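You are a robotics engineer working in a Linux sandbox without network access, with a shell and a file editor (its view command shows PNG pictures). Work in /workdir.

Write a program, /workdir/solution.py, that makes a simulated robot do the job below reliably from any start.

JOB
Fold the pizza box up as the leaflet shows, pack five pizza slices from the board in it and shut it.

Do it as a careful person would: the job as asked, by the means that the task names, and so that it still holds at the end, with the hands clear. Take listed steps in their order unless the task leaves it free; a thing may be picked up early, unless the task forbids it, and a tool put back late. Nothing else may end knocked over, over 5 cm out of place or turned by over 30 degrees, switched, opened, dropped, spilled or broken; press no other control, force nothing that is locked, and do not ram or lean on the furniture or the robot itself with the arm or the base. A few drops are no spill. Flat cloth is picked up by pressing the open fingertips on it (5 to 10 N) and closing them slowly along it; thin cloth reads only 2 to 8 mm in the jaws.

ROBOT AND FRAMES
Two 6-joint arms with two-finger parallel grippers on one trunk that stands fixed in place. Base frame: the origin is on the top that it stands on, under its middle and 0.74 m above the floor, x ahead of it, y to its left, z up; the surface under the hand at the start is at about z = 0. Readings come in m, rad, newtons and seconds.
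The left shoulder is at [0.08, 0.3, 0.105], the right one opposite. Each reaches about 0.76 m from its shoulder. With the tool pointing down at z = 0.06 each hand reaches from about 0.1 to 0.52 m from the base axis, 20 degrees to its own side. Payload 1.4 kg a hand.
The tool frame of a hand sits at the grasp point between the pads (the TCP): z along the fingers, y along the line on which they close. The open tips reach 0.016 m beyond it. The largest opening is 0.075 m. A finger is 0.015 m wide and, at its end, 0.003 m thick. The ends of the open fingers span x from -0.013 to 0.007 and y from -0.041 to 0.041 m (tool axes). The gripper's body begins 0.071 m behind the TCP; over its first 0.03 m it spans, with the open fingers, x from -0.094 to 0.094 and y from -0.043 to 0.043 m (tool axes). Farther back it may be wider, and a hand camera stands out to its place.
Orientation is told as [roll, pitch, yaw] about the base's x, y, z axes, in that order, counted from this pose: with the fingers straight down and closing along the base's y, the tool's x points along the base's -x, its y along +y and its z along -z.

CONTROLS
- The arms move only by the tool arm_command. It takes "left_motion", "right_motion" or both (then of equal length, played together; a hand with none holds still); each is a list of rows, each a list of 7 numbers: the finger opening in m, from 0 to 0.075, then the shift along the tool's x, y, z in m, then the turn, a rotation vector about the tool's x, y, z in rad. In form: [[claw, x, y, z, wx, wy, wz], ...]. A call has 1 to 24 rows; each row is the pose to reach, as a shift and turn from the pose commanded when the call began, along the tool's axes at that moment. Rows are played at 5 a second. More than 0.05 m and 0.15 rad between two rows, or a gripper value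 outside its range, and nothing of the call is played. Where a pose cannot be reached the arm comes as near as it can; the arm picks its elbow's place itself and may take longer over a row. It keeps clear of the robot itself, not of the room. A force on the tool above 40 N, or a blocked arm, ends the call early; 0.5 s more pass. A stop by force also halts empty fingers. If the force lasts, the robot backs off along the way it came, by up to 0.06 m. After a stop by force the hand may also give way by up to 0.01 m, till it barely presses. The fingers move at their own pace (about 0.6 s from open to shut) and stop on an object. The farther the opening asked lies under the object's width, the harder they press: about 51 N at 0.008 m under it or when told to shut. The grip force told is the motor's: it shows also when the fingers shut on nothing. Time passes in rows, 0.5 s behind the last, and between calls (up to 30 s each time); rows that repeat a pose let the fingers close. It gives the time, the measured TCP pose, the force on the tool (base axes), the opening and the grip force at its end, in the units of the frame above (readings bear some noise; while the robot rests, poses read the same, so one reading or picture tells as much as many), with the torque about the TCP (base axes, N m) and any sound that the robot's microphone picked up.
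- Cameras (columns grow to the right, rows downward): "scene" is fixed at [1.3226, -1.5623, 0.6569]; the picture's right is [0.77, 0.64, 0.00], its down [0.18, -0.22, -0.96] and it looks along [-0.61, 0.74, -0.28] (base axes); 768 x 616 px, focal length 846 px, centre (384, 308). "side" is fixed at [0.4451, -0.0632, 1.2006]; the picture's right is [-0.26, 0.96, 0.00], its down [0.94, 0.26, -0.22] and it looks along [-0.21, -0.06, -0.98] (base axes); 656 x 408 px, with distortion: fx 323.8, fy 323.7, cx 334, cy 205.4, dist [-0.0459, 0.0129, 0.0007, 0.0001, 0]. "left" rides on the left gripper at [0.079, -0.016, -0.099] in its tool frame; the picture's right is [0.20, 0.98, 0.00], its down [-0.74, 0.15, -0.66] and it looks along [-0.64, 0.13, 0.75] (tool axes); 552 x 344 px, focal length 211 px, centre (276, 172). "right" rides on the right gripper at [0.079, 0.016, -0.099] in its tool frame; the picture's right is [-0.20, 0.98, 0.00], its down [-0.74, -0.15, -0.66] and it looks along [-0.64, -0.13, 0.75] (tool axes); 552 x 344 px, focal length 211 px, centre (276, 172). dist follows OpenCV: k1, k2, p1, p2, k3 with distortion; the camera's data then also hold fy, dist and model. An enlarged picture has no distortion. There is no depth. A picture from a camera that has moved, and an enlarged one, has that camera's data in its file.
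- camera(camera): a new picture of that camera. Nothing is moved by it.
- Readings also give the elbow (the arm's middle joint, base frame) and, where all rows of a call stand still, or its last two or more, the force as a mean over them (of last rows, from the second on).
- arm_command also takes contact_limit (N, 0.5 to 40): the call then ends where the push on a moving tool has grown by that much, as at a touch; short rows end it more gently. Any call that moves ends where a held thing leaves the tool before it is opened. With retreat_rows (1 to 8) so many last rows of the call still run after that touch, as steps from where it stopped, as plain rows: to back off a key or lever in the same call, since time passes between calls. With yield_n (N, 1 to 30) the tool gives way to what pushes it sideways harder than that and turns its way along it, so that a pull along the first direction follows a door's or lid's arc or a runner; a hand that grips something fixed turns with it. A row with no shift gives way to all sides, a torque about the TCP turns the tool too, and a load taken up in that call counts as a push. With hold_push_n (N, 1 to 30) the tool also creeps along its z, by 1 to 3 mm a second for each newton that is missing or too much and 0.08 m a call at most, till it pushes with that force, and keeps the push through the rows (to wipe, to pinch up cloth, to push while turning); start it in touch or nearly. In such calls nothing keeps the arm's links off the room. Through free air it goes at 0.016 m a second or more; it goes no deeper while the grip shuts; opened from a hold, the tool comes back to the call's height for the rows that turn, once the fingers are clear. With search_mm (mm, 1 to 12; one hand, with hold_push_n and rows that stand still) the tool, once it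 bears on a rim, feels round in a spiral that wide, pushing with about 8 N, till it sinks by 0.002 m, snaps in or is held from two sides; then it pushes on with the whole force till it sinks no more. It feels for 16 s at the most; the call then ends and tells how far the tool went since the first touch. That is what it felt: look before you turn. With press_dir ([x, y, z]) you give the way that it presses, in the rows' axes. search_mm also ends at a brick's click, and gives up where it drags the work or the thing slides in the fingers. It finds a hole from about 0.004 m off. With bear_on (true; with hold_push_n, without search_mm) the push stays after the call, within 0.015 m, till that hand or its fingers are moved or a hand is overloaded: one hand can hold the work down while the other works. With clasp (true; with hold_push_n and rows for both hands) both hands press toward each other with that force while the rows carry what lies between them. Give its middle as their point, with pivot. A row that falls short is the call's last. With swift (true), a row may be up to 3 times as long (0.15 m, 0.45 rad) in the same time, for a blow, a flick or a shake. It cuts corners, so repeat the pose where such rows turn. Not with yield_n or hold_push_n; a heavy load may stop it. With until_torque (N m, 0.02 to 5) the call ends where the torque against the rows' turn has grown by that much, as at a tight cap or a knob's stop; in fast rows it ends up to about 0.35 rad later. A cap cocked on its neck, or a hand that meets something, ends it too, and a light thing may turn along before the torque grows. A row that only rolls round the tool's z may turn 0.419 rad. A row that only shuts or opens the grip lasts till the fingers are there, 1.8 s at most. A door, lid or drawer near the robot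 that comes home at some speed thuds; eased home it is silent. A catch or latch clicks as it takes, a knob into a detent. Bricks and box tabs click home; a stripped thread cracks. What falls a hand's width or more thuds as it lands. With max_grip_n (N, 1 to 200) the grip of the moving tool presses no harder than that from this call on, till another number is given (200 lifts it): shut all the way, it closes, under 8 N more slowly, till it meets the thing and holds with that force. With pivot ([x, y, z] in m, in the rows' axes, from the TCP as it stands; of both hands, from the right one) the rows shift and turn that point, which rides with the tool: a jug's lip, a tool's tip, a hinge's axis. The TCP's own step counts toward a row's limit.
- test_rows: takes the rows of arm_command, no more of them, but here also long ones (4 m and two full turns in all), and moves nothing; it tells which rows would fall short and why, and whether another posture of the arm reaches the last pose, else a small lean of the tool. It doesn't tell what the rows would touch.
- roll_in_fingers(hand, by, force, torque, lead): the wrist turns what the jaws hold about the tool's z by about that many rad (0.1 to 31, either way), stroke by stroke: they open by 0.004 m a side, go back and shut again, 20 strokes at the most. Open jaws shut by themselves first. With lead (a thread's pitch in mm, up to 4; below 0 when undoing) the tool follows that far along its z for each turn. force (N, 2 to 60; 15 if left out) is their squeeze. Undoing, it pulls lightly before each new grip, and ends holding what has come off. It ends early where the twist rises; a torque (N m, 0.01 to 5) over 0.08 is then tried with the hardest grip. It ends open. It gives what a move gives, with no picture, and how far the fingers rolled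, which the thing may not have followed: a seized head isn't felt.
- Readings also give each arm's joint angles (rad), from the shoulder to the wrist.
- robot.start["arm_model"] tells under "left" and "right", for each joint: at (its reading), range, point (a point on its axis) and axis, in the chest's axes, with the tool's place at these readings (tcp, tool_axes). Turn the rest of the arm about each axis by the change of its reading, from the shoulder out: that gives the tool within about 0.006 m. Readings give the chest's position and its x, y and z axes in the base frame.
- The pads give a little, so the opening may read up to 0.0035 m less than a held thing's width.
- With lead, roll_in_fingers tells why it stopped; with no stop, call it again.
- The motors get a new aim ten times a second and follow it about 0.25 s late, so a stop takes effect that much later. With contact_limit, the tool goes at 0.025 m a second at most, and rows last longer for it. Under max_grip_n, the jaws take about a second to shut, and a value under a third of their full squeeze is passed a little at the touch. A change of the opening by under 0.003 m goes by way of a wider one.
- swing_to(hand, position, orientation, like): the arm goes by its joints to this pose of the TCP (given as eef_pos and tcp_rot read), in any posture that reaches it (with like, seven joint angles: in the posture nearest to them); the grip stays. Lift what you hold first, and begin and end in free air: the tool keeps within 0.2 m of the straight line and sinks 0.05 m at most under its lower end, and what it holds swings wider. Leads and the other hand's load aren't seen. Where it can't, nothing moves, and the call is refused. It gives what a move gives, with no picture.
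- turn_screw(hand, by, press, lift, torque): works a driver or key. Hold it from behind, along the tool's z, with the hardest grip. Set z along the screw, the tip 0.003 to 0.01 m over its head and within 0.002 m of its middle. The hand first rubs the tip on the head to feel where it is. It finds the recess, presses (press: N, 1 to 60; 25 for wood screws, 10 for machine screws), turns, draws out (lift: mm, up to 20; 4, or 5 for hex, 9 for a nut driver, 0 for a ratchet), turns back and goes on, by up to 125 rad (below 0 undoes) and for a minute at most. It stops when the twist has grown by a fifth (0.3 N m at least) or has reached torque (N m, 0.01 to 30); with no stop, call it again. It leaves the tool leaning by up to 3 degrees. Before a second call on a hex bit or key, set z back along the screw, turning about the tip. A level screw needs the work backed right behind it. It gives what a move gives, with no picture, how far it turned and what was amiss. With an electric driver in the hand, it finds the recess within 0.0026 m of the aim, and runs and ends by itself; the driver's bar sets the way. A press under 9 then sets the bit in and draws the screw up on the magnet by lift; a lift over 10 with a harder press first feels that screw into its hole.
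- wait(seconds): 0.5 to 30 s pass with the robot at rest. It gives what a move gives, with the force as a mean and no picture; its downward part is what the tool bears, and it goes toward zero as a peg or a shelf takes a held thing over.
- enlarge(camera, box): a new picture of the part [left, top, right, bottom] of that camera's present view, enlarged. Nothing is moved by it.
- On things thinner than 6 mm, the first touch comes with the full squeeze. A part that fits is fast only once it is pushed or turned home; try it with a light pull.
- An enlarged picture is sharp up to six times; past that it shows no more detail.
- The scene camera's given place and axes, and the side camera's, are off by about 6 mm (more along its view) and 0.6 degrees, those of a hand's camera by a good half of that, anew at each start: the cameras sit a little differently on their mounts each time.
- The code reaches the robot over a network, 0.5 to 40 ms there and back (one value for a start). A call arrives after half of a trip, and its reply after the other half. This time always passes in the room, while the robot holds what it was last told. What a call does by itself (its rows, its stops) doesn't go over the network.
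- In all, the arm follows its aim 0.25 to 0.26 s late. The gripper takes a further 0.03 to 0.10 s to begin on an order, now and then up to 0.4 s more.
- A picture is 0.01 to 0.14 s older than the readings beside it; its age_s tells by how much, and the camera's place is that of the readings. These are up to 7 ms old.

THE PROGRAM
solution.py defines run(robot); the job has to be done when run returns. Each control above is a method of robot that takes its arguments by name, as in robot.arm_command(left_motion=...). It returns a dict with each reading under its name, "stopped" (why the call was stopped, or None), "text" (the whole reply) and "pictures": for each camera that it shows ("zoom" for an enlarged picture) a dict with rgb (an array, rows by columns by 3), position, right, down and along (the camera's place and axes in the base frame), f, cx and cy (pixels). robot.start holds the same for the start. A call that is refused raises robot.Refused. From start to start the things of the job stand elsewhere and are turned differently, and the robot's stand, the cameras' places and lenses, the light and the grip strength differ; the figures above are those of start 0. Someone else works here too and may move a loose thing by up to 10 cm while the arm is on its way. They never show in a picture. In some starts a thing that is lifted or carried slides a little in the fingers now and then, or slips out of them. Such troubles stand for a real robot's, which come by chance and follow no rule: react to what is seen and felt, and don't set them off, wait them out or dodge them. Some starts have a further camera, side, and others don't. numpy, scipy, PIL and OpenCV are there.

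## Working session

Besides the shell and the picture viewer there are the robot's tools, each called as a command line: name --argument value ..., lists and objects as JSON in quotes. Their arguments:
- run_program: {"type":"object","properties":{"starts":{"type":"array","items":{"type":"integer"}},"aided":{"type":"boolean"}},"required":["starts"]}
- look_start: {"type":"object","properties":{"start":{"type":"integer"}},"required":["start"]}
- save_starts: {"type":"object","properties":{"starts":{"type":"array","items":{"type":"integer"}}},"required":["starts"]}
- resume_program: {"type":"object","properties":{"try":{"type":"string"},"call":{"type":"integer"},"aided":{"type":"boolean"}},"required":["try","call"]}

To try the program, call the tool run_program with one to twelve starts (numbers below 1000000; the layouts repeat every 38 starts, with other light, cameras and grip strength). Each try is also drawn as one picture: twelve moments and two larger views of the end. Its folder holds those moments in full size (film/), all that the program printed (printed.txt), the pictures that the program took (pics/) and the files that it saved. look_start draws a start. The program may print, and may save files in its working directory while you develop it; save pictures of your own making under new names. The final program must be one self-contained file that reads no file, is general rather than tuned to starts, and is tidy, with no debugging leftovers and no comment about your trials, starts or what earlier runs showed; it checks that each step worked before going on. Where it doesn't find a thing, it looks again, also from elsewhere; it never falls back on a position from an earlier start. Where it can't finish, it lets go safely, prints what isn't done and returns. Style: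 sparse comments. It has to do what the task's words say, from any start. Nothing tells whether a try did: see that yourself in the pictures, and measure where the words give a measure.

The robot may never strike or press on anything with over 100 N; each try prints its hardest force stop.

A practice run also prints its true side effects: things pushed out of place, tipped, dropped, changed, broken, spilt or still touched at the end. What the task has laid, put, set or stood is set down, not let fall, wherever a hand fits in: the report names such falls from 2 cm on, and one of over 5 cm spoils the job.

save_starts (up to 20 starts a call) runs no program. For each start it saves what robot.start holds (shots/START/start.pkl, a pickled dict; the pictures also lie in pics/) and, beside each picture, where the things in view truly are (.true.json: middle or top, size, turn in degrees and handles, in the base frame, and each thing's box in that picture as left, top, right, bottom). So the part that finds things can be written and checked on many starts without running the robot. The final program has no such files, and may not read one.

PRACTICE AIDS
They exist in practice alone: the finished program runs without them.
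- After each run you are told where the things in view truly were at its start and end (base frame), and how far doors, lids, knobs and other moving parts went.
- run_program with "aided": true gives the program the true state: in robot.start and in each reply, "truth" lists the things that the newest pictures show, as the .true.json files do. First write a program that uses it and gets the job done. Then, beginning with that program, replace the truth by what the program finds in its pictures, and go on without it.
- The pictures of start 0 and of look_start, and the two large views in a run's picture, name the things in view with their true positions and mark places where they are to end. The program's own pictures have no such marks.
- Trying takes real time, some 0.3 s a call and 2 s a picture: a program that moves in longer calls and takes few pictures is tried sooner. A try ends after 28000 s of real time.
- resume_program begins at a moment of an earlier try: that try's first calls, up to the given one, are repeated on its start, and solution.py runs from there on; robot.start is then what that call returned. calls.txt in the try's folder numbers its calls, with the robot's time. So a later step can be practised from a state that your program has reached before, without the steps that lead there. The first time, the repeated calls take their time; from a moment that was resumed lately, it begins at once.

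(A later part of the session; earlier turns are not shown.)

```bash
cd /workdir && cat src/jobs.py src/site.py src/e18.py && cat fake.py
```

```text
OPT = {}


BASE_SPOTS = [(u, v) for u in (-0.045, 0, 0.04) for v in (-0.07, 0, 0.07)]
FLAT_SPOTS = BASE_SPOTS + [(u, v) for u in (-0.18, -0.105, 0.105, 0.155) for v in (-0.06, 0, 0.06)]


def crease_ways(make, name, *options):
    return lambda: [make(name, s, flip, *args) for s in PLACES[kind(name)] for flip in (1, -1) for args in options]


def pry_ways(name, now):
    return crease_ways(lever, name, *[(now, dip) for dip in ((3.3, 2.4, 4.2) if now < 4 else (3.3,))])


def ear_ways(name, side, now, tops):
    def make():
        ways = [tuck(name, flip, pitch, side, now, tops[0] + {'ear': -10, 'heel': 8}[kind(name)]) for flip in (1, -1) for pitch in (0, 20, -20) if now >= 40]
        for flip, lean, top in itertools.product((1, -1), (0, 15, -15), tops):
            ways.append(turn_ear(name, flip, lean, side, now, top))
            ways[-1].cost += (tops[0] - top) / 40
        return ways
    return make


def front_ways(make, tilts, *args):
    return lambda: [make(s, flip, *args, tilt) for s in PLACES['inner'] for flip in (1, -1) for tilt in tilts]


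def slice_ways(berth, picks):
    return lambda: [lay_slice(berth, pitch, flip, hands) for pitch in PITCHES for flip in (1, -1)
                    for hands in [[hand for hand in HANDS if (hand, pitch) in picks]] if hands]


def lid_ways(now):
    return lambda: [raise_lid(wing, flip, now, top, pitches) for wing in ('wing+', 'wing-') for flip, top, pitches in (
        (1, 95, (0, 55)), (1, 85, (0, 45)), (1, 85, (20, 45)), (1, 65, (0, 25)), (1, 65, (-15, 25)), (1, 65, (20, 25)),
        (-1, 65, (0, 50)), (-1, 65, (20, 50)))]


def shut_ways(rest):
    return lambda: [shut_lid(s, flip, rest, tilts, lean) for s in (0.02, -0.02, 0.05, -0.05, 0.075, -0.075) for flip in (1, -1)
                    for tilts in ((28, 25, 20), (25, 10, 10), (22, 0, 0)) for lean in (0, 12, 25, -15)]


def coming_jobs(angles, packed, picks):
    """What is left to do, in the leaflet's order, with the angles that each job is expected to meet."""
    a, jobs = dict(angles), []

    def add(name, rank, make, busy, hold=None, **after):
        jobs.append(Job(name, rank, a, after, make, busy, hold, optional=name[0] in ('flatten', 'tuck') or name == ('raise', 'lid')))
        a.update(after)

    def raise_panel(name, rank, busy, enough, square=0):
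        if a[name] < 33:
            add(('pry', name), rank, pry_ways(name, a[name]), busy, **{name: 45})
        if a[name] < enough:
            add(('press', name), rank, crease_ways(press_over, name, *[(a[name], 170, roll) for roll in (32, 40, 48)]), busy, **{name: 76})
        if a[name] < square:
            add(('flatten', name), rank, crease_ways(flatten, name, (a[name], OPT.get('top', 171))), busy, **{name: 91})

    if a['front'] < 80 or a['rim'] + a['inner'] < 165:
        wall = ['front', 'rim', 'inner', 'ear+', 'ear-']
        for s in '+-':
            if max(a['ear' + s], a['heel' + s]) < 25:
                raise_panel('side' + s, 0, [n + s for n in ('side', 'ear', 'heel')], 60, OPT.get('square', 84))
        for name in ('ear+', 'ear-', 'heel+', 'heel-'):
            busy = [n + name[-1] for n in ('side', kind(name))]
            enough, top = OPT.get(kind(name), {'ear': (66, 137), 'heel': (84, 161)}[kind(name)])
            if a[name] < 40:
                add(('crack', name), 1, ear_ways(name, a['side' + name[-1]], a[name], (top, 120, 90)), busy, FLAT_SPOTS, **{name: 55})
            if a[name] < enough:
                add(('tuck', name), 1, ear_ways(name, a['side' + name[-1]], a[name], (top + 4 * (a[name] > 0.95 * enough),)), busy, FLAT_SPOTS, **{name: 87})
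        if a['front'] < 26:
            if a['front'] < 5 and a['rim'] + a['inner'] < OPT.get('curl', 17):
                add(('pry', 'inner'), 2, pry_ways('inner', a['rim'] + a['inner']), wall[:3], rim=22)
            add(('raise', 'front'), 3, front_ways(raise_front, (30, 20), a['front'], a['rim'] + a['inner']), wall, [p for p in BASE_SPOTS if p[0] >= 0], front=38, rim=25)
        add(('lock', 'front'), 3, front_ways(lock_front, (20, 8), a['front'], a['rim'] + a['inner']), wall, OPT.get('lockhold') or [(u, v) for u in (-0.03, -0.005) for v in (-0.08, -0.04, 0, 0.04, 0.08)],
            **dict.fromkeys(wall + ['side+', 'side-'], 90))
    if a['lid'] < 30:
        for name in ('wing+', 'wing-'):
            raise_panel(name, 4, [name], 58, 87)
        raise_panel('flap', 4, ['flap'], 70)
    top = ['back', 'lid', 'flap', 'wing+', 'wing-']
    if a['back'] + a['lid'] < 12:
        add(('raise', 'lid'), 5, lid_ways(a['back'] + a['lid']), top, [p for p in BASE_SPOTS if p[0] <= 0], back=25)
    for berth, pick in enumerate(picks, packed):
        jobs.append(Job((f'pack{berth}', 'slice'), 6, a, {}, slice_ways(berth, pick), picks=pick))
    if a['back'] + a['lid'] < 174:
        add(('shut', 'lid'), 7, shut_ways((a['back'], a['lid'])), top + ['front', 'rim', 'inner'], 'stop', back=90, lid=90)
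    return jobs


def ready_jobs(jobs):
    first = {}
    for job in jobs:
        if job.rank == jobs[0].rank:
            first.setdefault(job.name[1], job)
    return list(first.values())


BOARD = vec(0.1175, 0.15, 0.012)
FEET = [(flat_pose(0.06, y, 0), vec(0.042, 0.102, 0.05)) for y in (0.3, -0.3)] + [(np.eye(4), vec(0.055, 0.055, 0.07))]
SLICE = vec(0.021, 0.0525, 0.02)


def outside(frame, half, xy):
    """The distance of points from a rectangle on the table; below zero inside it."""
    d = np.abs((xy[..., :2] - frame[:2, 3]) @ frame[:2, :2]) - half[:2]
    return np.linalg.norm(np.maximum(d, 0), axis=-1) + np.minimum(d.max(-1), 0)


class Site:
    """The table and what stands on it besides the box."""

    def __init__(self, table, half, board, slices):
        self.table, self.half, self.board, self.slices = table, half, board, slices

    def slabs(self):
        return [(self.board, BOARD * (-1, -1, 0), BOARD)] + [(T, SLICE * (-1, -1, 0), SLICE) for T in self.slices] + [
            (foot, half * (-1, -1, 0), half) for foot, half in FEET[:2]]

    def support(self, xy):
        return -outside(self.table, self.half, xy)

    def room(self, xy, height):
        """The room to spare around points of the card that are at this height: to the board, the stand and the feet."""
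        free = np.ones((len(xy), 3))
        free[:, 1] = xy[:, 0] - 0.09 + np.maximum(0, 0.42 - np.abs(xy[:, 1]))
        if height < 0.05:
            free[:, 0] = outside(self.board, BOARD, xy) - 0.015
        if height > 0.0045:
            free[:, 2] = np.min([outside(foot, half, xy) for foot, half in FEET], 0) - 0.02
        return free


def run(robot):
    variant('e30', [dict(limit=1500), dict(no_side=1, limit=1500)])
    SNAP.update(['shut', 'lock'])
    logged_run(robot)
"""Kinematic stand-in for the robot, to test the planning."""
import pickle, sys, json, glob, time
for f in 'geom kin card body world space rig ops site plan jobs sight packer'.split():
    exec(compile(open(f'/workdir/src/{f}.py').read(), f'src/{f}.py', 'exec'))
np.set_printoptions(suppress=True, precision=1, linewidth=200)
def things(n):
    T = {}; sl = {}
    for f in glob.glob(f'/workdir/shots/{n}/pics/*.true.json'):
        for t in json.load(open(f))['things']:
            T[t['name']] = t
            if t['name'] == 'pizza slice': sl[tuple(t['centre'])] = t
    return T, list(sl.values())
class Fake:
    class Refused(Exception): pass
    def __init__(self, n):
        self.start = pickle.load(open(f'/workdir/shots/{n}/start.pkl', 'rb'))
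        self.chain = {h: Chain(self.start, h) for h in HANDS}
        self.T = {h: read_pose(self.start, h) for h in HANDS}
        self.w = {h: 0.075 for h in HANDS}
        self.t = 0
    def reply(self):
        r = dict(stopped=None, text='heard: click', time=self.t)
        for h in HANDS:
            r[h + '_eef_pos'] = self.T[h][:3, 3]; r[h + '_tcp_rot'] = Rotation.from_matrix(self.T[h][:3, :3] @ DOWN).as_euler('xyz')
            r[h + '_joint angles'] = np.insert(self.chain[h].joints([self.T[h]])[0][0], 2, 0)
            r[h + '_width'] = self.w[h]; r[h + '_force'] = np.zeros(3); r[h + '_gripper_force'] = 0
        return r
    def arm_command(self, **a):
        for h in HANDS:
            if h + '_motion' in a:
                row = a[h + '_motion'][-1]
                self.T[h] = self.T[h] @ pose(row[1:4], turn(row[4:], 1.0)); self.w[h] = max(row[0], 0.042 if a.get('max_grip_n') == 6.5 else 0.003)
                self.t += 0.5 + 0.2 * len(a[h + '_motion'])
        return self.reply()
    def swing_to(self, hand, position, orientation, like):
        self.T[hand] = pose(position, Rotation.from_euler('xyz', orientation).as_matrix() @ DOWN)
        return self.reply()
class Sim(Packer):
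    def feel(self, hand, step, spot, height, stay=0):
        self.move(hand, step); return 0.0
    def check_box(self, hand): return self.world.box()
    def check_slice(self, hand, piece): return piece
    def check_packed(self, hand): self.packed += 1
    def find_pizza(self):
        if not self.site.slices: raise Stuck('no pizza')
    def look(self, hand, likely, doubtful):
        if len(likely) > 1:
            for name, a in (likely[0] if self.failed else likely[2]).items():
                if self.job.name[0] == 'crack' and name == self.job.name[1] and not self.failed: a = likely[1][name]
                self.world.assume(self.world.index(name), a, 0)
    def save(self, tag):
        pickle.dump((self.world.x, self.site.slices, self.robot.T, self.robot.w, self.holding, self.packed), open(f'/workdir/fail{self.n}{tag}.pkl', 'wb'))
    def perform(self, *a):
        try: super().perform(*a)
        except Snag as e:
            self.failed = True; print('SNAG', e, end=' '); raise
    def attempt(self, job, hand, way, *a):
        self.job, self.failed, t = job, False, time.process_time(); self.save('a')
        super().attempt(job, hand, way, *a)
        print(f'{job.name[0]} {job.name[1]} {hand[0]} cost {way.cost:.1f} t={self.now["time"]:.0f} cpu {time.process_time() - t:.1f}', flush=True)
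        if self.failed: __import__('shutil').copy(f'/workdir/fail{self.n}a.pkl', f'/workdir/fail{self.n}.pkl')
    def relocate(self, jobs, ready, shun):
        t = time.process_time(); self.save('a')
        try: h = super().relocate(jobs, ready, shun)
        except Snag as e:
            print('SNAG', e, [j.name for j in ready], flush=True); __import__('shutil').copy(f'/workdir/fail{self.n}a.pkl', f'/workdir/fail{self.n}.pkl')
            if isinstance(e, NoPlace) and not shun: raise Stuck(f'no place {ready[0].name}')
            raise
        print(f'#{h[0]}', *(self.world.x[:3] * [1e3, 1e3, 57.3]).round().astype(int), f'cpu {time.process_time() - t:.1f}', flush=True)
def setup(n):
    T, sl = things(n)
    g = Sim(Fake(n)); g.n = n
    b = T.get('board') or dict(centre=np.mean([t['centre'] for t in sl], 0), yaw=sl[0]['yaw'])
    g.site = Site(*pickle.load(open('/workdir/tables.pkl', 'rb'))[n], flat_pose(*b['centre'][:2], rad(b['yaw'])), [pose(vec(*t['centre']) - 0.01 * Z, turn(Z, rad(t['yaw']))) for t in sl])
    g.packed = 5 - len(sl)
    g.world.put_box(flat_pose(*T['pizza box']['centre'][:2], rad(T['pizza box']['yaw'] - 90)))
    return g
def restore(n):
    g = setup(n)
    g.world.x, g.site.slices, g.robot.T, g.robot.w, g.holding, g.packed = pickle.load(open(f'/workdir/fail{n}.pkl', 'rb'))
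    g.now = g.robot.reply()
    for h in HANDS: g.rebase(h, g.robot.w[h])
    return g
if __name__ == '__main__':
    g = (restore if sys.argv[2:] else setup)(int(sys.argv[1]))
    try:
        g.work(); print('DONE', round(g.now['time']), 'drags', g.attempts['drag', 'box'], 'cpu', round(time.process_time()))
    except Stuck as e:
        print('STUCK', e)
```

```bash
cd /workdir && cat src/ops.py
```

```text
# The ways to work the card, all in the box's frame. Angles are in degrees here.
WIDTH = {'side': 0.0492, 'wing': 0.0411, 'flap': 0.0413, 'inner': 0.0537}
PLACES = {'side': (0, -0.04, 0.04), 'wing': (-0.215, -0.235, -0.195), 'flap': (0, -0.04, 0.04, -0.08, 0.08),
          'inner': (0, -0.035, 0.035, -0.07, 0.07)}


def kind(name):
    return name.rstrip('+-')


def sign(name):
    return -1 if name[-1] == '-' else 1


def frames_at(angles):
    return panel_frames({name: rad(a) for name, a in angles.items()})


def span(a, b, step):
    return np.linspace(a, b, 2 + int(abs(b - a) / step))


def toward(angle):
    return vec(math.cos(rad(angle)), 0, math.sin(rad(angle)))


def behind(edge, spot, normal):
    """Where a fingertip has to be to bear on a panel at the spot, or with its pad on the panel's edge."""
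    return spot - max(0, (spot - edge) @ normal) * normal


class Move:
    """Steps played in one go, which leave these angles. With feel, a touch-down. With aside, the other hand's fingertips go to
    these places (x, z). With pinches, card has to be in the jaws at the end. The moves `again` follow till the readings pass the test."""

    def __init__(self, *steps, feel=None, aside=(), pinches=False, leaves=None, till=None, again=(), **options):
        self.steps, self.feel, self.aside, self.leaves, self.options = steps, feel, aside, leaves or {}, options
        self.pinches, self.till, self.again = pinches, till, again


class Way:
    """One way to do a job: its moves, what speaks against it, the spots that need the table under them, and the card's sweep."""

    def __init__(self, *moves, cost=0.0, ground=(), sweep=(), hands=HANDS, pitch=None):
        self.hands, self.pitch = hands, pitch
        self.moves, self.cost, self.ground, self.sweep = moves, cost, np.reshape(ground, (-1, 3)), np.reshape(sweep, (-1, 4))
        self.steps = [s for m in moves for s in m.steps]
        self.Ts = np.array([s.T for s in self.steps])
        self.spans = np.array([s.span for s in self.steps])


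def outline_balls(angles, names, radius):
    frames = frames_at(angles)
    points = [apply(frames[n], np.insert(MARK_XY[MARK_PANEL == NAMES.index(n)][::4], 2, 0, 1)) for n in names]
    return np.insert(np.vstack(points), 3, radius, 1)


@functools.cache
def panel_sweep(name):
    names = [n + name[-1] for n in ('ear', 'heel')] if kind(name) == 'side' else [name]
    return np.vstack([outline_balls({name: a}, names, 0.002) for a in (30, 60, 100, 140)])


class Crease:
    """A place on a crease that lies on the table, with one fingertip inside of it and one outside."""

    def __init__(self, name, s, flip):
        panel = PANELS['rim' if name == 'inner' else name]
        self.along, self.out = panel['axis'], np.cross(Z, panel['axis'])
        self.point = panel['point'] * (1, 1, 0) + s * np.abs(self.along)
        self.width, self.flip = WIDTH[kind(name)], flip

    def step(self, inside, roll, width, jaw=None, press=0, lift=0.0, push=0):
        anchor = self.point - inside * self.out + (THICK + lift) * Z
        R = turn(self.along, rad(roll)) @ axes(-Z, self.flip * self.out)
        return Step(tip_pose(anchor, R, -self.flip * width / 2), width if jaw is None else jaw, -press * Z - push * self.out, anchor, width)

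    def across(self, inside, roll, bite):
        s = min(0.99, (inside * math.sin(rad(roll)) + bite) / self.width)
        return inside * math.cos(rad(roll)) + self.width * math.sqrt(1 - s * s)


def lever(name, s, flip, rest, dip, top=48):
    """One fingertip pins the card inside the crease; the other squeezes the panel's edge and rolls it up."""
    c = Crease(name, s, flip)
    bite = c.width * math.sin(rad(max(0, rest)))
    inside = min(0.028, 0.07 - c.width * math.cos(rad(rest)))
    first = np.interp(rest, (3, 12), (-dip, -0.5))
    press, grip = (OPT.get('press', 25), OPT.get('grip', 16)) if rest < 12 else (22, 13)

    def rolled(roll):
        r = max(0, roll)
        return c.step(inside, roll, c.across(inside, roll, bite), 0, press * np.interp(r, (4, 20, 48), (1, 0.72, 0.6)), 0.003 * math.sin(rad(r)), 6 - r / 10)

    last = c.across(inside, top, bite)
    return Way(Move(c.step(inside, first, OPEN, lift=0.02 + bite)),
               Move(c.step(inside, first, OPEN), feel=(0, -flip * OPEN / 2, TIP)),
               Move(c.step(inside, first, OPEN, press=press)),
               Move(rolled(first), rest=2, max_grip_n=grip),
               Move(*map(rolled, np.r_[np.arange(first, 9, OPT.get('rate', 3))[1:], np.linspace(9, top, OPT.get('late', 7))]), rest=1),
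               Move(c.step(inside, top, last, OPEN, 3), c.step(inside, top - 10, OPEN, lift=0.004), c.step(inside, 15, OPEN, lift=0.01),
                    c.step(0.01, 0, OPEN, lift=0.06)),
               cost=abs(dip - 3.3) / 4, ground=[c.point - inside * c.out, c.point + c.width * c.out], sweep=panel_sweep(name))


def press_over(name, s, flip, rest, top, roll):
    """One fingertip pins the card; the other presses a raised panel nearly flat, so that it springs back to upright."""
    c = Crease(name, s, flip)
    inside = min(c.width - 0.006, 0.067 - c.width * math.cos(rad(rest)))
    most = min(top, roll + deg(math.acos((OPT.get('spare', 0.0) - inside * math.cos(rad(roll))) / c.width)))
    bite = c.width * math.sin(rad(rest))
    first, last = c.across(inside, roll, bite), inside * math.sin(rad(most)) / math.sin(rad(most - roll)) + 0.001

    def at(r, width, press):
        return c.step(inside, r, width, press=press, lift=0.003 * math.sin(rad(r)))

    return Way(Move(c.step(inside, 0, OPEN, lift=0.02 + bite)),
               Move(c.step(inside, 0, OPEN), feel=(0, -flip * OPEN / 2, TIP)),
               Move(at(0, c.across(inside, 0, bite), 12), *[at(r, c.across(inside, r, bite), 18 - r / 8) for r in span(0, roll, 7)[1:]],
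                    *[at(roll, w, 12) for w in span(first, last, 0.005)[1:]], max_grip_n=OPT.get('crush', 25), rest=OPT.get('linger', 8)),
               Move(*[at(roll * (1 - k), last + k * (0.066 - last), 6) for k in np.linspace(0, 1, 10)[1:]],
                    c.step(inside - 0.008, 0, OPEN, lift=0.005), c.step(inside - 0.008, 0, OPEN, lift=c.width + 0.012),
                    leaves={name: sprung(most - 14)}),
               cost=(top - most) / 20 + roll / 100, ground=[c.point - inside * c.out], sweep=panel_sweep(name))


def flatten(name, s, flip, rest, top):
    """One fingertip pins the card beyond a raised panel's reach; the other lays the panel flat, so that it springs back to square."""
    c = Crease(name, s, flip)
    inside = min(c.width + 0.004, 0.068 - c.width * math.cos(rad(rest)))

    def outer(angle, share):
        return vec(inside, 0, -THICK / 2) + THICK / 2 * toward(angle - 90) + share * c.width * toward(angle)

    def at(angle, press, share=1.0):
        roll = share * min(deg(math.atan2(*outer(a, 0.7)[::-2])) for a in (angle, angle - 25))
        tip = outer(angle, 0) @ toward(angle - 90) / math.sin(rad(angle - roll))
        return c.step(inside, roll, max(tip, outer(angle, 1) @ toward(roll)), press=press, lift=0.003 * math.sin(rad(roll)))

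    return Way(Move(c.step(inside, 0, OPEN, lift=0.015 + c.width)),
               Move(c.step(inside, 0, OPEN), feel=(0, -flip * OPEN / 2, TIP)),
               Move(*[at(rest, 14, k) for k in (0, 0.5)], *[at(a, np.interp(a, (120, 165), (14, 20))) for a in span(rest, top, 7)],
                    max_grip_n=30, rest=5),
               Move(*[at(a, 8) for a in span(top, 75, 15)[1:]], at(70, 4, 0.5), c.step(inside - 0.008, 0, OPEN, lift=0.005),
                    c.step(inside - 0.008, 0, OPEN, lift=c.width + 0.012), leaves={name: sprung(top)}),
               ground=[c.point - inside * c.out], sweep=panel_sweep(name))


def sprung(angle):
    """Where a crease comes to rest after it was bent this far."""
    return 0.59 * (angle - 15)


def turn_ear(name, flip, lean, side, now, top):
    """Pinches an ear from above and turns it in past square, so that it springs back to square."""
    end, out = np.sign(PANELS[name]['point'][0]), sign(name)
    R = turn(Z, rad(lean)) @ axes(-out * Y, flip * Z)
    grip = tip_pose(vec(end * (0.1198 if R[0, 0] * end > 0 else 0.1108), out * 0.161, THICK / 2), R)

    def at(angle, jaw=0.0, lift=0.0, wall=np.clip(side, 78, 82)):
        T = frames_at({'side' + name[-1]: wall, name: angle})[name] @ grip
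        return Step(shifted(T, -lift * T[:3, 2]), jaw, span=max(jaw, THICK))

    rest = max(now, 0.55 * top)
    return Way(Move(at(now, 0.04, 0.035, side)),
               Move(at(now, 0.04, 0, side), rest=1),
               Move(at(now, 0, 0, side), rest=4, max_grip_n=OPT.get('pinch', 40), pinches=True),
               Move(*map(at, span(now, top, 8)), rest=OPT.get('dwell', 6), leaves={name: top}),
               Move(*map(at, span(top, rest, 8)[1:]), at(rest, 0.025), at(rest, 0.025), at(rest, 0.025, 0.04), leaves={name: rest}),
               cost=abs(lean) / 40)


FINGER_EDGE = np.vstack([np.linspace((x0, 0, 0), (x1, 0, -0.048), 25) for x0, x1 in ((0.0065, 0.007), (-0.004, -0.052))])


def tuck(name, flip, pitch, side, now, top):
    """The inner finger sweeps an ear round. Then the jaws squeeze it against its side wall, so that it springs back to square."""
    end, out = np.sign(PANELS[name]['point'][0]), sign(name)
    R = turn(Y, rad(pitch)) @ axes(-Z, flip * out * Y)
    edge = FINGER_EDGE @ R.T
    lead = (-end * edge[edge[:, 2] < 0.019, 0]).max()
    arm, wall, first = 0.03, 0.1265 + 0.042 * math.cos(rad(side)), min(now, 75) - 25

    def at(ahead, inner, outer, lift=0.0, push=0.0):
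        tip = vec(end * (0.0758 + ahead + lead), out * inner, 0.028 + lift)
        return Step(tip_pose(tip, R, -flip * (outer - inner) / 2), outer - inner, -out * push * Y)

    def sweep(e, lift=0.0, hinge=None):
        radius = np.interp(e, (0, 60, 115), (0.044 - 0.6 * lead, 0.042, arm))
        hinge = hinge or np.interp(e, (first, first + 35, 115), (wall + 0.008, 0.131, 0.128))
        c, s = math.cos(rad(e)), math.sin(rad(e))
        inner = hinge - radius * s
        outer = max(inner + 0.02, np.interp(e, (95, 125), (wall + 0.013, 0.134)))
        return at(radius * c + 0.0015 * s, inner, outer, lift, np.interp(e, (5, 25, 50, 75), (0, 2, 2, 0)) * (now < 20))

    jaw = THICK + arm * math.tan(rad(180 - top))
    squeeze = [at(-arm, 0.106 + k * (0.022 - jaw), 0.132 - 0.004 * k) for k in np.linspace(0, 1, 4)]
    return Way(Move(sweep(first, 0.036)),
               Move(sweep(first), *map(sweep, span(first, 125, 11)[1:]), squeeze[0], pace=0.015, rest=1, max_grip_n=OPT.get('nip', 15)),
               Move(*squeeze[1:], rest=7, leaves={name: top}),
               Move(at(-arm, 0.104, wall + 0.01), at(-arm, 0.1, wall + 0.014), *map(sweep, (100, 80)), sweep(62, 0, wall + 0.008),
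                    sweep(62, 0.036, wall + 0.008), pace=0.018, leaves={name: sprung(top)}),
               cost=0.8 + abs(pitch) / 50 + 60 * (lead - 0.007))


def wall_spot(front, curl, reach, s):
    """A spot on the outside of the inner wall."""
    bend = min(0.85 * curl, 45 + curl / 4)
    return apply(frames_at({'front': front, 'rim': bend, 'inner': curl - bend})['inner'], (0.1348 + reach, s, 0))


def raise_front(s, flip, front, curl, tilt):
    """The shut fingers scoop the inner wall's edge up and swing it on round the front wall's crease."""
    R = axes(toward(270 - tilt), flip * toward(-tilt))

    def step(tip, push=0, up=0):
        return Step(tip_pose(tip, R, -flip * 0.003), 0, -push * X + up * Z)

    def swung(by):
        crease = vec(0.079, s, 0)
        return crease + turn(-Y, rad(by)) @ (tips[-1] - crease)

    edge, most = wall_spot(front, curl, 0.047, s), OPT.get('swing', 38)
    start = vec(edge[0] + 0.014, s, max(0.006 * math.sin(rad(tilt)), edge[2] - 0.022))
    tips = np.array([wall_spot(front + k * (41 - front), curl + k * max(0, 35 - curl), 0.047, s) for k in np.linspace(0, 1, 9)]) - (0.003, 0, 0.02)
    tips[:, 2] = np.maximum(tips[:, 2], start[2] + 0.001)
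    return Way(Move(step(start + 0.04 * toward(90 - tilt) + 0.02 * Z)),
               Move(step(start), feel=(0, flip * 0.003, TIP) if start[2] < 0.0031 else None),
               Move(step(start + 0.001 * Z), *[step(tip, 5, 4 - k / 2) for k, tip in enumerate(tips)], pace=0.01, rest=1),
               Move(*[step(swung(by), 5) for by in span(0, most, 6)[1:]], pace=0.01, rest=6),
               Move(*[step(swung(by), max(0, by / 8)) for by in span(most, -10, 12)[1:]], step(swung(-10) + 0.035 * X + 0.01 * Z),
                    step(swung(-10) + 0.04 * X + 0.04 * Z), pace=0.02, leaves={'front': 35}),
               cost=(30 - tilt) / 30, ground=[vec(0.07, s, 0), start])


def lock_front(s, flip, front, curl, tilt):
    """The leading fingertip pushes the front wall against the held side and rides the inner wall over and down.
    Then the jaws pinch both walls and work the tabs over the floor till they click."""
    def step(tip, tilt, width, push=0, press=0, jaw=None):
        R = axes(toward(270 - tilt), flip * toward(-tilt))
        return Step(tip_pose(tip, R, -flip * width / 2), width if jaw is None else jaw, -push * X - press * Z, tip, width)

    def spot(f, c, reach=None):
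        root, tip = wall_spot(f, c, 0, s), wall_spot(f, c, reach or np.interp(c, (100, 135), (0.03, 0.04)), s)
        return root + (tip - root) * (min(1, (0.077 - root[2]) / (tip[2] - root[2])) if tip[2] > 0.077 else 1)

    def pushing(f, off=0.0):
        lean = np.interp(f, (60, 88), (tilt, 0))
        tip = behind(wall_spot(f, curl, 0.048, s), spot(f, curl, 0.03 - 0.012 * bent), toward(193 - lean)) + (0.003 + off) * toward(90 * bent)
        return step(tip, lean, wide, *((0, 0) if off else (np.interp(f, (front, 90), (1, 5)) + 3 * bent, 12 * bent)))

    def folding(c):
        c = max(c, curl + 12 * bent)
        tip, lean = spot(90, c) + np.interp(c, (60, 90), (0.002, 0)) * X, np.interp(c, (110, 150), (0, -5))
        width = min(wide, np.interp(c, (80, 100, 130), (0.06, 0.02, 0)) + (vec(0.0805, s, 0.052) - tip) @ toward(-lean))
        return step(tip, lean, width, np.interp(c, (60, 120), (5, 3)), np.interp(c, (min(curl, 55), 60, 120, 160), (2, 10, 10, 4)))

    def pinch(lean=0, press=0):
        return step(home, lean, 0.01, 2, press, 0)

    def rock(press, grip):
        return Move(*[pinch(lean, press) for lean in (0, -15, -15, 5, 5, -15, -15, 5, 5, 0)], rest=1, max_grip_n=grip)

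    wide, bent, curl = 0.056, np.interp(curl, (55, 90), (0, 1)), min(curl, 120)
    front = min(front - 12 * (1 - bent), 55 + 25 * bent)
    start, home = pushing(front, 0.022), spot(90, 180)
    sweep = [(*wall_spot(90, c, 0.05, v), 0.006) for c in range(0, 180, 15) for v in np.linspace(-0.12, 0.12, 17)]
    down = [folding(c) for c in span(100, 135, 6)[1:]]
    ease = Move(*map(folding, (120, 105, 90, 76, 76, 76, 84, 92, 92, 80, 80, 88, 96, 100, 100)), *down, rest=1)
    return Way(Move(Step(shifted(start.T, 0.04 * Z), wide)),
               Move(start, rest=1),
               Move(*map(pushing, span(front, 90, 6)), pace=0.008, rest=2, max_grip_n=200),
               Move(*map(folding, span(min(curl + 5, 70), 75, 6)), pace=0.005, rest=1),
               Move(*map(folding, (80, 84, 88, 92, 92, 80, 80, 88, 96, 96, 84, 84, 92, 96, 100)), pace=0.005, rest=2),
               Move(*down, rest=1, till=lambda reply, hand: reply[hand + '_force'][2] < 18, again=[ease] * 3),
               Move(*map(folding, span(135, 160, 7)[1:]), rest=1),
               Move(pinch(-5), rest=5, till=lambda reply, hand: reply['clicks'] >= 2,
                    again=[rock(0, 200), rock(8, 14), rock(0, 30), rock(10, 8), rock(10, 200), rock(8, 14)]),
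               Move(pinch(), *[step(home - 0.012 * X + z * Z, 0, 0.034) for z in (0, 0, 0, 0.06)], max_grip_n=200),
               cost=(20 - tilt) / 30 + abs(s) * 5, ground=[vec(0.07, s, 0)], sweep=sweep)


# Where each slice is lowered across the box, and where it is then slid to, up to its neighbour.
BERTHS = [(-0.078, -0.086), (-0.022, -0.044), (0.02, -0.002), (0.064, 0.04), (0.091, 0.083)]
PITCHES = (0, 15, -15, 28, -28)


def slice_grip(pitch, flip):
    return tip_pose(vec(0, 0, 0.009), axes(-Z, flip * X) @ turn(Y, rad(pitch)))


def lay_slice(berth, pitch, flip, hands):
    """Slides a slice up to the last one with the fingertips just above that, and lets it settle."""
    def at(v, lift, jaw=0.0):
        return Step(pose((-0.003, v, THICK + lift), turn(Z, math.pi / 2)) @ slice_grip(pitch, flip), jaw, span=max(jaw, 0.038))

    (first, last), low = BERTHS[berth], 0.012 if berth else 0.001
    return Way(Move(at(first, 0.07)),
               Move(at(first, 0.028), rest=1),
               Move(at(first, low), at(first, low), at(last, low), pace=0.006, rest=2),
               Move(*[at(last, low, 0.048)] * 3, at(last, 0.04, 0.048), at(last, 0.07, 0.048), pace=0.015),
               cost=abs(pitch) / 40, ground=[vec(0, last, 0)], hands=hands, pitch=pitch)


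def lid_angles(total, rest=(0, 0)):
    """How the back wall's crease and the lid's share a turn, from where they rest."""
    lid = max(total - 89, rest[1] + 12 * np.clip((total - sum(rest)) / (101 - rest[0]), 0, 1) ** 2)
    return {'back': total - lid, 'lid': lid}


@functools.cache
def lid_sweep(top):
    return np.vstack([outline_balls({**lid_angles(total), 'flap': 65, 'wing+': 88, 'wing-': 88}, ('lid', 'flap', 'wing+', 'wing-'), 0.002)
                      for total in span(12, top, 8)])


def raise_lid(wing, flip, first, top, pitches):
    """Pinches a wing lightly, so that it can turn in the fingers, and raises the back wall and the lid by it."""
    def at(total, jaw=0, back=0.0):
        pin = apply(frames_at({**lid_angles(total), wing: 93})[wing], (-0.213, sign(wing) * 0.15, THICK / 2))
        up = toward(90 - np.interp(total, (0, top), pitches))
        return Step(tip_pose(pin + (back - 0.009) * up, axes(-up + 0.05 * sign(wing) * Y, flip * Y)), jaw)

    rest = max(first, 0.5 * (top - 25))
    return Way(Move(at(first, 0.04, 0.04)),
               Move(at(first, 0.04), rest=1),
               Move(at(first), rest=4, max_grip_n=15, pinches=True),
               Move(*map(at, span(first, top, 6)[1:]), rest=6, leaves=lid_angles(top)),
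               Move(*map(at, span(top, rest, 8)[1:]), at(rest, 0.036), at(rest, 0.036), at(rest, 0.036, 0.05), leaves={'back': rest, 'lid': 0}),
               cost=(95 - top) / 25 + abs(pitches[0]) / 100, sweep=lid_sweep(top))


# The fingertips that keep the box from sliding while the lid is swung over, and their way from there round the flap (x, z).
STOP = (0.0845, 0.03)
STEER = [(0.105, 0.035), (0.108, 0.09), (0.088, 0.083), (0.074, 0.074), (0.064, 0.071), (0.056, 0.07)]


def shut_lid(s, flip, rest, tilts, lean):
    """The rear finger swings the lid over; the other hand steers the flap in behind the front wall."""
    def lid_spot(total, reach):
        return apply(frames_at(lid_angles(total, rest))['lid'], (-0.1282 - reach, s, 0))

    def pushing(total, force=2, off=0.0):
        tilt = np.interp(total, (40, 100, 150), tilts)
        R = turn(X, -flip * rad(lean)) @ turn(Y, -rad(tilt)) @ axes(-Z, flip * X)
        rear = behind(lid_spot(total, 0.1495), lid_spot(total, np.interp(total - rest[1], (60, 92, 160), (0.123, 0.088, 0.112))), toward(tilt))
        rear -= np.interp(total, (0, 60), (0.012, 0)) * Z
        rear += max(0, 0.004 - rear[2]) * Z + off * toward(np.interp(total, (90, 150), (180, 110)))
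        return Step(tip_pose(rear, R, -flip * OPEN / 2), OPEN, force * toward(90 - total), rear)

    first = min(sum(rest), 150)
    near = pushing(first, 0, 0.022)
    free = min(Space(card_slabs(np.eye(4), {**{n: rad(a) for n, a in lid_angles(t, rest).items()}, 'flap': 1.1}))
               .clearance(hand_balls(pushing(t).T, OPEN)[FINGERS:]).min() for t in span(max(first, 60), 160, 15))
    return Way(Move(Step(shifted(near.T, -0.05 * near.T[:3, 2]), OPEN)),
               Move(near, rest=1),
               Move(*map(pushing, span(first, max(first, 120), 6)), pace=0.018, leaves=lid_angles(120)),
               Move(*[pushing(t, 3) for t in span(max(first, 120), OPT.get('ajar', 159), 5)[1:]], pace=0.01, rest=2),
               Move(aside=STEER, pace=0.008, rest=2),
               Move(pushing(167, 5), pace=0.004, rest=2),
               Move(aside=[(0.075, 0.072), (0.115, 0.085)], pace=0.012),
               Move(pushing(174, 9), pushing(180, OPT.get('home', 12)), pace=0.004, rest=OPT.get('stay', 15)),
               Move(pushing(180, 0), pushing(180, 0, 0.012), pace=0.003, rest=2),
               Move(pushing(180, 0, 0.06), leaves=lid_angles(180)),
               cost=abs(lean) / 40 + abs(s) * 5 + (25 - tilts[1]) / 40 + (100 * max(0, 0.015 - free) if free > 0.004 else np.inf),
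               sweep=lid_sweep(160))
```

```bash
cd /workdir && cat src/rig.py && cat src/dev.py && tail -4 f2.txt f8.txt f13.txt f10.txt f18.txt
```

```text
STIFFNESS = vec(200, 220, 220, 13.2, 11, 10)
OPEN = 0.075


class Snag(Exception):
    """A move that did not go as planned."""


def other(hand):
    return HANDS[1 - HANDS.index(hand)]


def tip_pose(point, R, side=0.0):
    """The tool pose that puts the fingertips' middle (or the spot `side` along the tool's y) at the point."""
    return pose(point - R @ vec(0, side, TIP), R)


class Step:
    """One aim of a hand: true tool pose, opening asked, a force to exert at a point, and the opening expected."""

    def __init__(self, T, jaw, force=(0, 0, 0), at=None, span=None):
        self.T, self.jaw, self.span = T, jaw, jaw if span is None else span
        self.at = apply(T, (0, 0, TIP)) if at is None else at
        self.wrench = np.r_[force, np.cross(self.at - T[:3, 3], force)]

    def placed(self, frame, vigour=1.0):
        return Step(frame @ self.T, self.jaw, vigour * frame[:3, :3] @ self.wrench[:3], apply(frame, self.at), self.span)


class Rig:
    """Moves the hands in true coordinates, allowing for the arms' errors and softness."""

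    def __init__(self, robot):
        self.robot, self.now = robot, robot.start
        self.lenses = {name: View(name, picture, None) for name, picture in robot.start['pictures'].items()}
        self.fixed = [name for name in self.lenses if name not in HANDS]
        self.world = World(robot.start)
        self.command, self.aim, self.synced = {}, {}, {}
        self.carrying, self.clicks = None, 0
        for hand in HANDS:
            self.rebase(hand, min(OPEN, self.now[hand + '_width']))

    def call(self, name, **args):
        reply = getattr(self.robot, name)(**args)
        if 'left_eef_pos' in reply:
            self.clicks += sum(line.count('click') for line in reply['text'].splitlines() if line.startswith('heard'))
            self.now = dict(reply, clicks=self.clicks)
        return reply

    def tool(self, hand):
        return self.world.tool(hand, self.now)

    def width(self, hand):
        return self.now[hand + '_width']

    def posture(self, hand, T=None):
        return self.world.chain[hand].joints([self.aim[hand].T if T is None else T])[0][0]

    def balls(self, hand):
        return arm_balls(self.world.chain[hand], self.posture(hand), self.width(hand))

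    def rebase(self, hand, jaw):
        self.command[hand], self.aim[hand], self.synced[hand] = read_pose(self.now, hand), Step(self.tool(hand), jaw), False

    def motor_poses(self, hand, steps):
        chain = self.world.chain[hand]
        out = []
        for step, q in zip(steps, self.world.motor_joints(hand, [s.T for s in steps])):
            if step.wrench.any():
                q = q + chain.jacobian(q).T @ step.wrench / STIFFNESS
            out.append(chain.forward(np.clip(q, chain.range[:, 0] + 0.03, chain.range[:, 1] - 0.03)))
        return out

    def between(self, hand, steps, pace, twist):
        """Fills in rows between the steps, so that none is longer than pace (m) and twist (rad)."""
        out, a = [], self.aim[hand]
        for b in steps:
            jaw = a.jaw if abs(b.jaw - a.jaw) < 0.0032 and b.jaw > 0 else b.jaw
            d, angle = gap(a.T, b.T)
            n = max(1, math.ceil(max(d / pace, angle / twist, np.abs(b.wrench - a.wrench)[:3].max() / 5) - 0.01))
            for s in np.arange(1, n + 1) / n:
                out.append(Step(blend(a.T, b.T, s), jaw))
                out[-1].wrench = a.wrench + s * (b.wrench - a.wrench)
            a = out[-1]
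        return out

    def move(self, hand, *steps, pace=0.03, twist=0.145, rest=0, **options):
        rows = self.between(hand, steps, pace, twist)
        rows += rows[-1:] * rest
        todo = list(zip(self.motor_poses(hand, rows), rows))
        while todo:
            part, last = [], self.command[hand]
            while todo and len(part) < 24:
                T, row = todo[0]
                d, angle = gap(last, T)
                n = math.ceil(max(d / 0.049, angle / 0.149))
                last = blend(last, T, 1 / n) if n > 1 else todo.pop(0)[0]
                part.append((last, row))
            shifts = [inv(self.command[hand]) @ T for T, _ in part]
            motion = [[float(np.clip(row.jaw, 0, OPEN)), *D[:3, 3].tolist(), *rotvec(D[:3, :3]).tolist()]
                      for D, (_, row) in zip(shifts, part)]
            reply = self.call('arm_command', **{hand + '_motion': motion}, **options)
            self.command[hand], self.aim[hand] = part[-1]
            slip = re.search(r'row (\d+).*held thing left', reply['stopped'] or '')
            if slip and self.carrying != hand:
                todo = part[int(slip[1]):] + todo
                self.command = {h: read_pose(self.now, h) for h in HANDS}
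            elif reply['stopped'] or any('out of reach' in key for key in reply):
                for h in HANDS if reply['stopped'] else [hand]:
                    self.rebase(h, self.aim[h].jaw)
                raise Snag(reply['stopped'] or 'out of reach')

    def swing(self, hand, T):
        M = self.motor_poses(hand, [Step(T, 0)])[0]
        like = np.insert(self.posture(hand, M), 2, 0).tolist()
        orientation = Rotation.from_matrix(M[:3, :3] @ DOWN).as_euler('xyz').tolist()
        try:
            reply = self.call('swing_to', hand=hand, position=M[:3, 3].tolist(), orientation=orientation, like=like)
        except self.robot.Refused:
            return
        if reply['stopped']:
            self.rebase(hand, self.aim[hand].jaw)
            raise Snag(reply['stopped'])
        self.command[hand], self.aim[hand], self.synced[hand] = M, Step(T, self.aim[hand].jaw), True

    def feel(self, hand, step, spot, height, stay=0):
        """Touches down with this spot of the tool on something of known height. Gives the error that remains."""
        self.move(hand, Step(shifted(step.T, 0.006 * Z), step.jaw), rest=1)
        free = self.now[hand + '_force'][2]
        for dz in np.arange(0, -0.022, -0.003):
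            self.move(hand, Step(shifted(step.T, dz * Z), step.jaw, -7 * Z), pace=0.004, rest=1)
            push = self.now[hand + '_force'][2] - free
            if push > 3.5:
                break
        else:
            raise Snag('nothing under the finger')
        height -= 0.00015 * push
        self.world.felt(hand, self.now, spot, height, 0.0007)
        here = self.tool(hand)
        self.aim[hand] = Step(here, step.jaw, -7 * Z)
        for force in (11, 15, 19, 22, 25):
            if self.now[hand + '_force'][2] - free < stay:
                self.move(hand, Step(here, step.jaw, -force * Z), rest=1)
        return apply(here, spot)[2] - height

    def view(self, camera, around=None, half=0.3):
        if around is None:
            return View(camera, self.call('camera', camera=camera)['pictures'][camera], self.now)
        whole = self.lenses[camera]
        centre, depth = whole.project(self.world.eye(whole), np.asarray(around, float))
        size = np.minimum(whole.size, whole.size / whole.size[0] * 2 * half * whole.f / depth)
        corner = np.clip(centre - size / 2, 0, whole.size - size)
        box = [int(a) for a in (*corner, *(corner + size))]
        return View(camera, self.call('enlarge', camera=camera, box=box)['pictures']['zoom'], self.now)


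import pickle, time, traceback
T0 = time.time()
LOG = open('log.txt', 'w')
np.set_printoptions(suppress=True, precision=1, linewidth=200)
SHORT = {'front wall': 'front', 'wall top': 'rim', 'inner wall': 'inner', 'back wall': 'back', 'lid': 'lid', 'lid flap': 'flap',
         'left side': 'side-', 'right side': 'side+', 'left front ear': 'ear-', 'right front ear': 'ear+',
         'left back ear': 'heel-', 'right back ear': 'heel+', 'left lid wing': 'wing-', 'right lid wing': 'wing+'}
TRUTH = dict(folds={}, seen=set(), box=None, slices=[], board=None)
RECORD, VIEWS, SHOWN, SAID, COUNT, FRESH, SNAP = [], [], {}, set(), [0], set(), set()


def log(*a):
    print(*a, file=LOG, flush=True)


def ints(a):
    return ','.join(f'{x:.0f}' for x in a)


def note(reply):
    if not reply.get('truth'):
        return
    TRUTH['seen'], TRUTH['slices'] = set(), []
    for t in reply['truth']:
        n = t['name'].replace('pizza box ', '')
        if n in SHORT:
            TRUTH['folds'][SHORT[n]] = t['now']; TRUTH['seen'].add(SHORT[n]); FRESH.add(SHORT[n])
        elif n == 'pizza box':
            TRUTH['box'] = t
        elif n == 'pizza slice':
            TRUTH['slices'].append(t)
        elif n == 'board':
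            TRUTH['board'] = t


def hook(cls, name):
    def wrapper(f):
        old = getattr(cls, name)
        setattr(cls, name, lambda self, *a, **k: f(old, self, *a, **k))
    return wrapper


@hook(Rig, 'call')
def _(old, self, name, **args):
    if self.now['time'] > OPT.get('limit', 9999) and not OPT.get('over'):
        OPT['over'] = 1
        raise Stuck('OUT OF TIME')
    r = old(self, name, **args)
    COUNT[0] += 1
    note(r)
    if 'left_eef_pos' in r:
        RECORD.append(dict(name=name, args=args, reply={k: v for k, v in r.items() if k not in ('pictures', 'text')}))
    if r.get('stopped'):
        log('   stopped:', r['stopped'][:110])
    for line in r['text'].split('\n'):
        if line.strip() and not line.startswith(('time', 'left_', 'right_', 'chest', 'truth', 'left joints allow', 'right joints allow')) and name not in ('camera', 'enlarge') and line[:40] not in SAID:
            log('   TEXT', line[:250])
            if 'short' not in line and 'sound' not in line and 'click' not in line and 'heard' not in line:
                SAID.add(line[:40])
    return r


def true_box():
    b = TRUTH['box']
    return flat_pose(b['centre'][0], b['centre'][1], rad(b['yaw'] - 90))


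def true_slice(t):
    return pose(vec(*t['centre']) - 0.01 * Z, turn(Z, rad(t['yaw'])))


def box_error(w):
    if not TRUTH['box']:
        return ''
    return 'err ' + ints([*(w.x[:2] - true_box()[:2, 3]) * 1e3, deg(wrap(w.x[2] - yaw_of(true_box())))])


def show(g, h, tag=''):
    b = TRUTH['box']
    T = g.tool(h); B = g.world.box()
    w = g.now[h + '_width']
    e = np.degrees(rotvec(T[:3, :3] @ g.aim[h].T[:3, :3].T))
    ang = ' '.join(f"{k}={v:.0f}" for k, v in sorted(TRUTH['folds'].items()) if abs(v - SHOWN.get(k, 0)) > 1.5)
    SHOWN.update({k: v for k, v in TRUTH['folds'].items() if abs(v - SHOWN.get(k, 0)) > 1.5})
    box = f" box={ints(vec(*b['centre']) * 1000)} {b['yaw'] - 90:.0f} t{b['tilt']}" if b else ''
    log(f"{tag} {h[0]} tip={ints(apply(inv(B) @ T, (0, 0, TIP)) * 1000)} w={w * 1000:.0f} e={ints(e)} F={ints(g.now[h + '_force'])} g={g.now[h + '_gripper_force']:.0f}" + (box if box != SHOWN.get('box') else '') + ' ' + ang)
    SHOWN['box'] = box


@hook(Rig, 'view')
def _(old, self, camera, around=None, half=0.3):
    v = old(self, camera, around, half)
    VIEWS.append(dict(camera=camera, jpg=cv2.imencode('.jpg', v.rgb, [cv2.IMWRITE_JPEG_QUALITY, 96, cv2.IMWRITE_JPEG_SAMPLING_FACTOR, cv2.IMWRITE_JPEG_SAMPLING_FACTOR_444])[1], f=v.f, centre=v.centre, told=v.told, call=COUNT[0], job=getattr(self, 'job_name', ('survey', '')),
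                      reply={k: a for k, a in self.now.items() if k not in ('pictures', 'text')}, x=self.world.x.copy(), P=self.world.P.copy(),
                      truth=pickle.loads(pickle.dumps(TRUTH)), site=dict(vars(self.site)), packed=self.packed))
    return v


@hook(Hands, 'play')
def _(old, self, hand, move, box, vigour):
    old(self, hand, move, box, vigour)
    show(self, hand, ' ')
    if self.job_name[0] in SNAP:
        self.view('scene', box[:3, 3] + 0.04 * Z, 0.25)


@hook(Hands, 'take_hold')
def _(old, self, hand, *a):
    old(self, hand, *a)
    show(self, hand, '  hold')


@hook(Packer, 'attempt')
def _(old, self, job, hand, way, *a):
    self.job_name = job.name
    log(f'# {job.name} {hand} cost {way.cost:.1f} call {COUNT[0]} t={self.now["time"]:.0f} cpu {time.process_time():.0f}')
    old(self, job, hand, way, *a)


@hook(Packer, 'move_box')
def _(old, self, jobs, ready):
    self.job_name = ('drag', 'box')
    log(f'# {self.job_name} for {ready[0].name} call {COUNT[0]} t={self.now["time"]:.0f} cpu {time.process_time():.0f}')
    old(self, jobs, ready)


_snag = Snag.__init__
Snag.__init__ = lambda self, *a: (log('SNAG', *a), _snag(self, *a))[1]
_study = study


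def study(w, views, likely, doubtful, wide=False):
    sure = _study(w, views, likely, doubtful, wide)
    log('   study', ''.join(v.camera[:2] for v in views), 'LOST' if sure is None else ' '.join(f'{n[0]}:{deg(w.fold(n[0])):.0f}/{s:.2f}' for n, s in sure.items()))
    return sure


@hook(Watcher, 'look')
def _(old, self, hand, likely, doubtful):
    FRESH.clear()
    old(self, hand, likely, doubtful)
    w, a = self.world, self.angles()
    ang = ' '.join(f"{k}={v:.0f}" for k, v in sorted(a.items()) if abs(v - SHOWN.get('e' + k, 0)) > 2.5)
    SHOWN.update({'e' + k: v for k, v in a.items() if abs(v - SHOWN.get('e' + k, 0)) > 2.5})
    bad = ' '.join(f"{k}:{a[k]:.0f}~{TRUTH['folds'][k]:.0f}" for k in sorted(FRESH) if abs(a[k] - TRUTH['folds'][k]) > (15 if k in ('rim', 'inner') else 6))
    log('   look', ints(w.x[:3] * [1e3, 1e3, 57.3]), box_error(w), '->', ang, 'WRONG ' + bad if bad else '')


@hook(Watcher, 'check_box')
def _(old, self, hand):
    x, n = self.world.x.copy(), COUNT[0]
    box = old(self, hand)
    log('   check', COUNT[0] - n, 'moved', ints((self.world.x - x)[:3] * [1e3, 1e3, 57.3]), box_error(self.world))
    return box


@hook(Watcher, 'find_pizza')
def _(old, self, *a):
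    n = COUNT[0]
    old(self, *a)
    b = TRUTH['board']
    log('   pizza', len(self.site.slices), 'calls', COUNT[0] - n, 'board', ints(self.site.board[:2, 3] * 1e3), b and 'err ' + ints((self.site.board[:2, 3] - b['centre'][:2]) * 1e3), [round(T[2, 3] * 1e3) for T in self.site.slices])


@hook(Watcher, 'slices_in_box')
def _(old, self, view):
    found = old(self, view)
    B = inv(self.world.box())
    log('   in box', [ints([*(B @ T)[:2, 3] * 1e3, deg(yaw_of(B @ T)) % 180]) for _, T in found],
        [ints([*apply(inv(true_box()), t['centre']) * 1e3, (t['yaw'] - TRUTH['box']['yaw'] + 90) % 180]) for t in TRUTH['slices']
         if np.abs(apply(inv(true_box()), t['centre'])[:2] / (0.09, 0.135)).max() <= 1])
    return found


def _plain(o):
    if isinstance(o, dict):
        return {k: _plain(v) for k, v in o.items()}
    if isinstance(o, (list, tuple)):
        return (list if isinstance(o, list) else tuple)(_plain(v) for v in o)
    return o


def variant(tag, options):
    import os
    for i in range(99):
        try:
            os.close(os.open(f'/tmp/variant_{tag}_{i}', os.O_CREAT | os.O_EXCL))
            break
        except FileExistsError:
            pass
    OPT.update(options[i % len(options)])
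    log('variant', i, OPT, os.getcwd())


@hook(Packer, '__init__')
def _(old, self, robot):
    old(self, robot)
    if OPT.get('no_side'):
        self.fixed = ['scene']
        robot.start['pictures'].pop('side', None)


@hook(Packer, 'work')
def _(old, self):
    try:
        old(self)
        log('DONE')
    except Stuck as e:
        log('STUCK', e)
        raise


_run = run


def logged_run(robot):
    note(robot.start)
    try:
        _run(robot)
    except Exception:
        log(traceback.format_exc())
        raise
    finally:
        pickle.dump(_plain(dict(views=VIEWS, record=RECORD, start=dict(robot.start))), open('rec.pkl', 'wb'))
        log(f'real {time.time() - T0:.0f} sim {RECORD[-1]["reply"]["time"]:.0f} cpu {time.process_time():.0f}')tail: option used in invalid context -- 4
```

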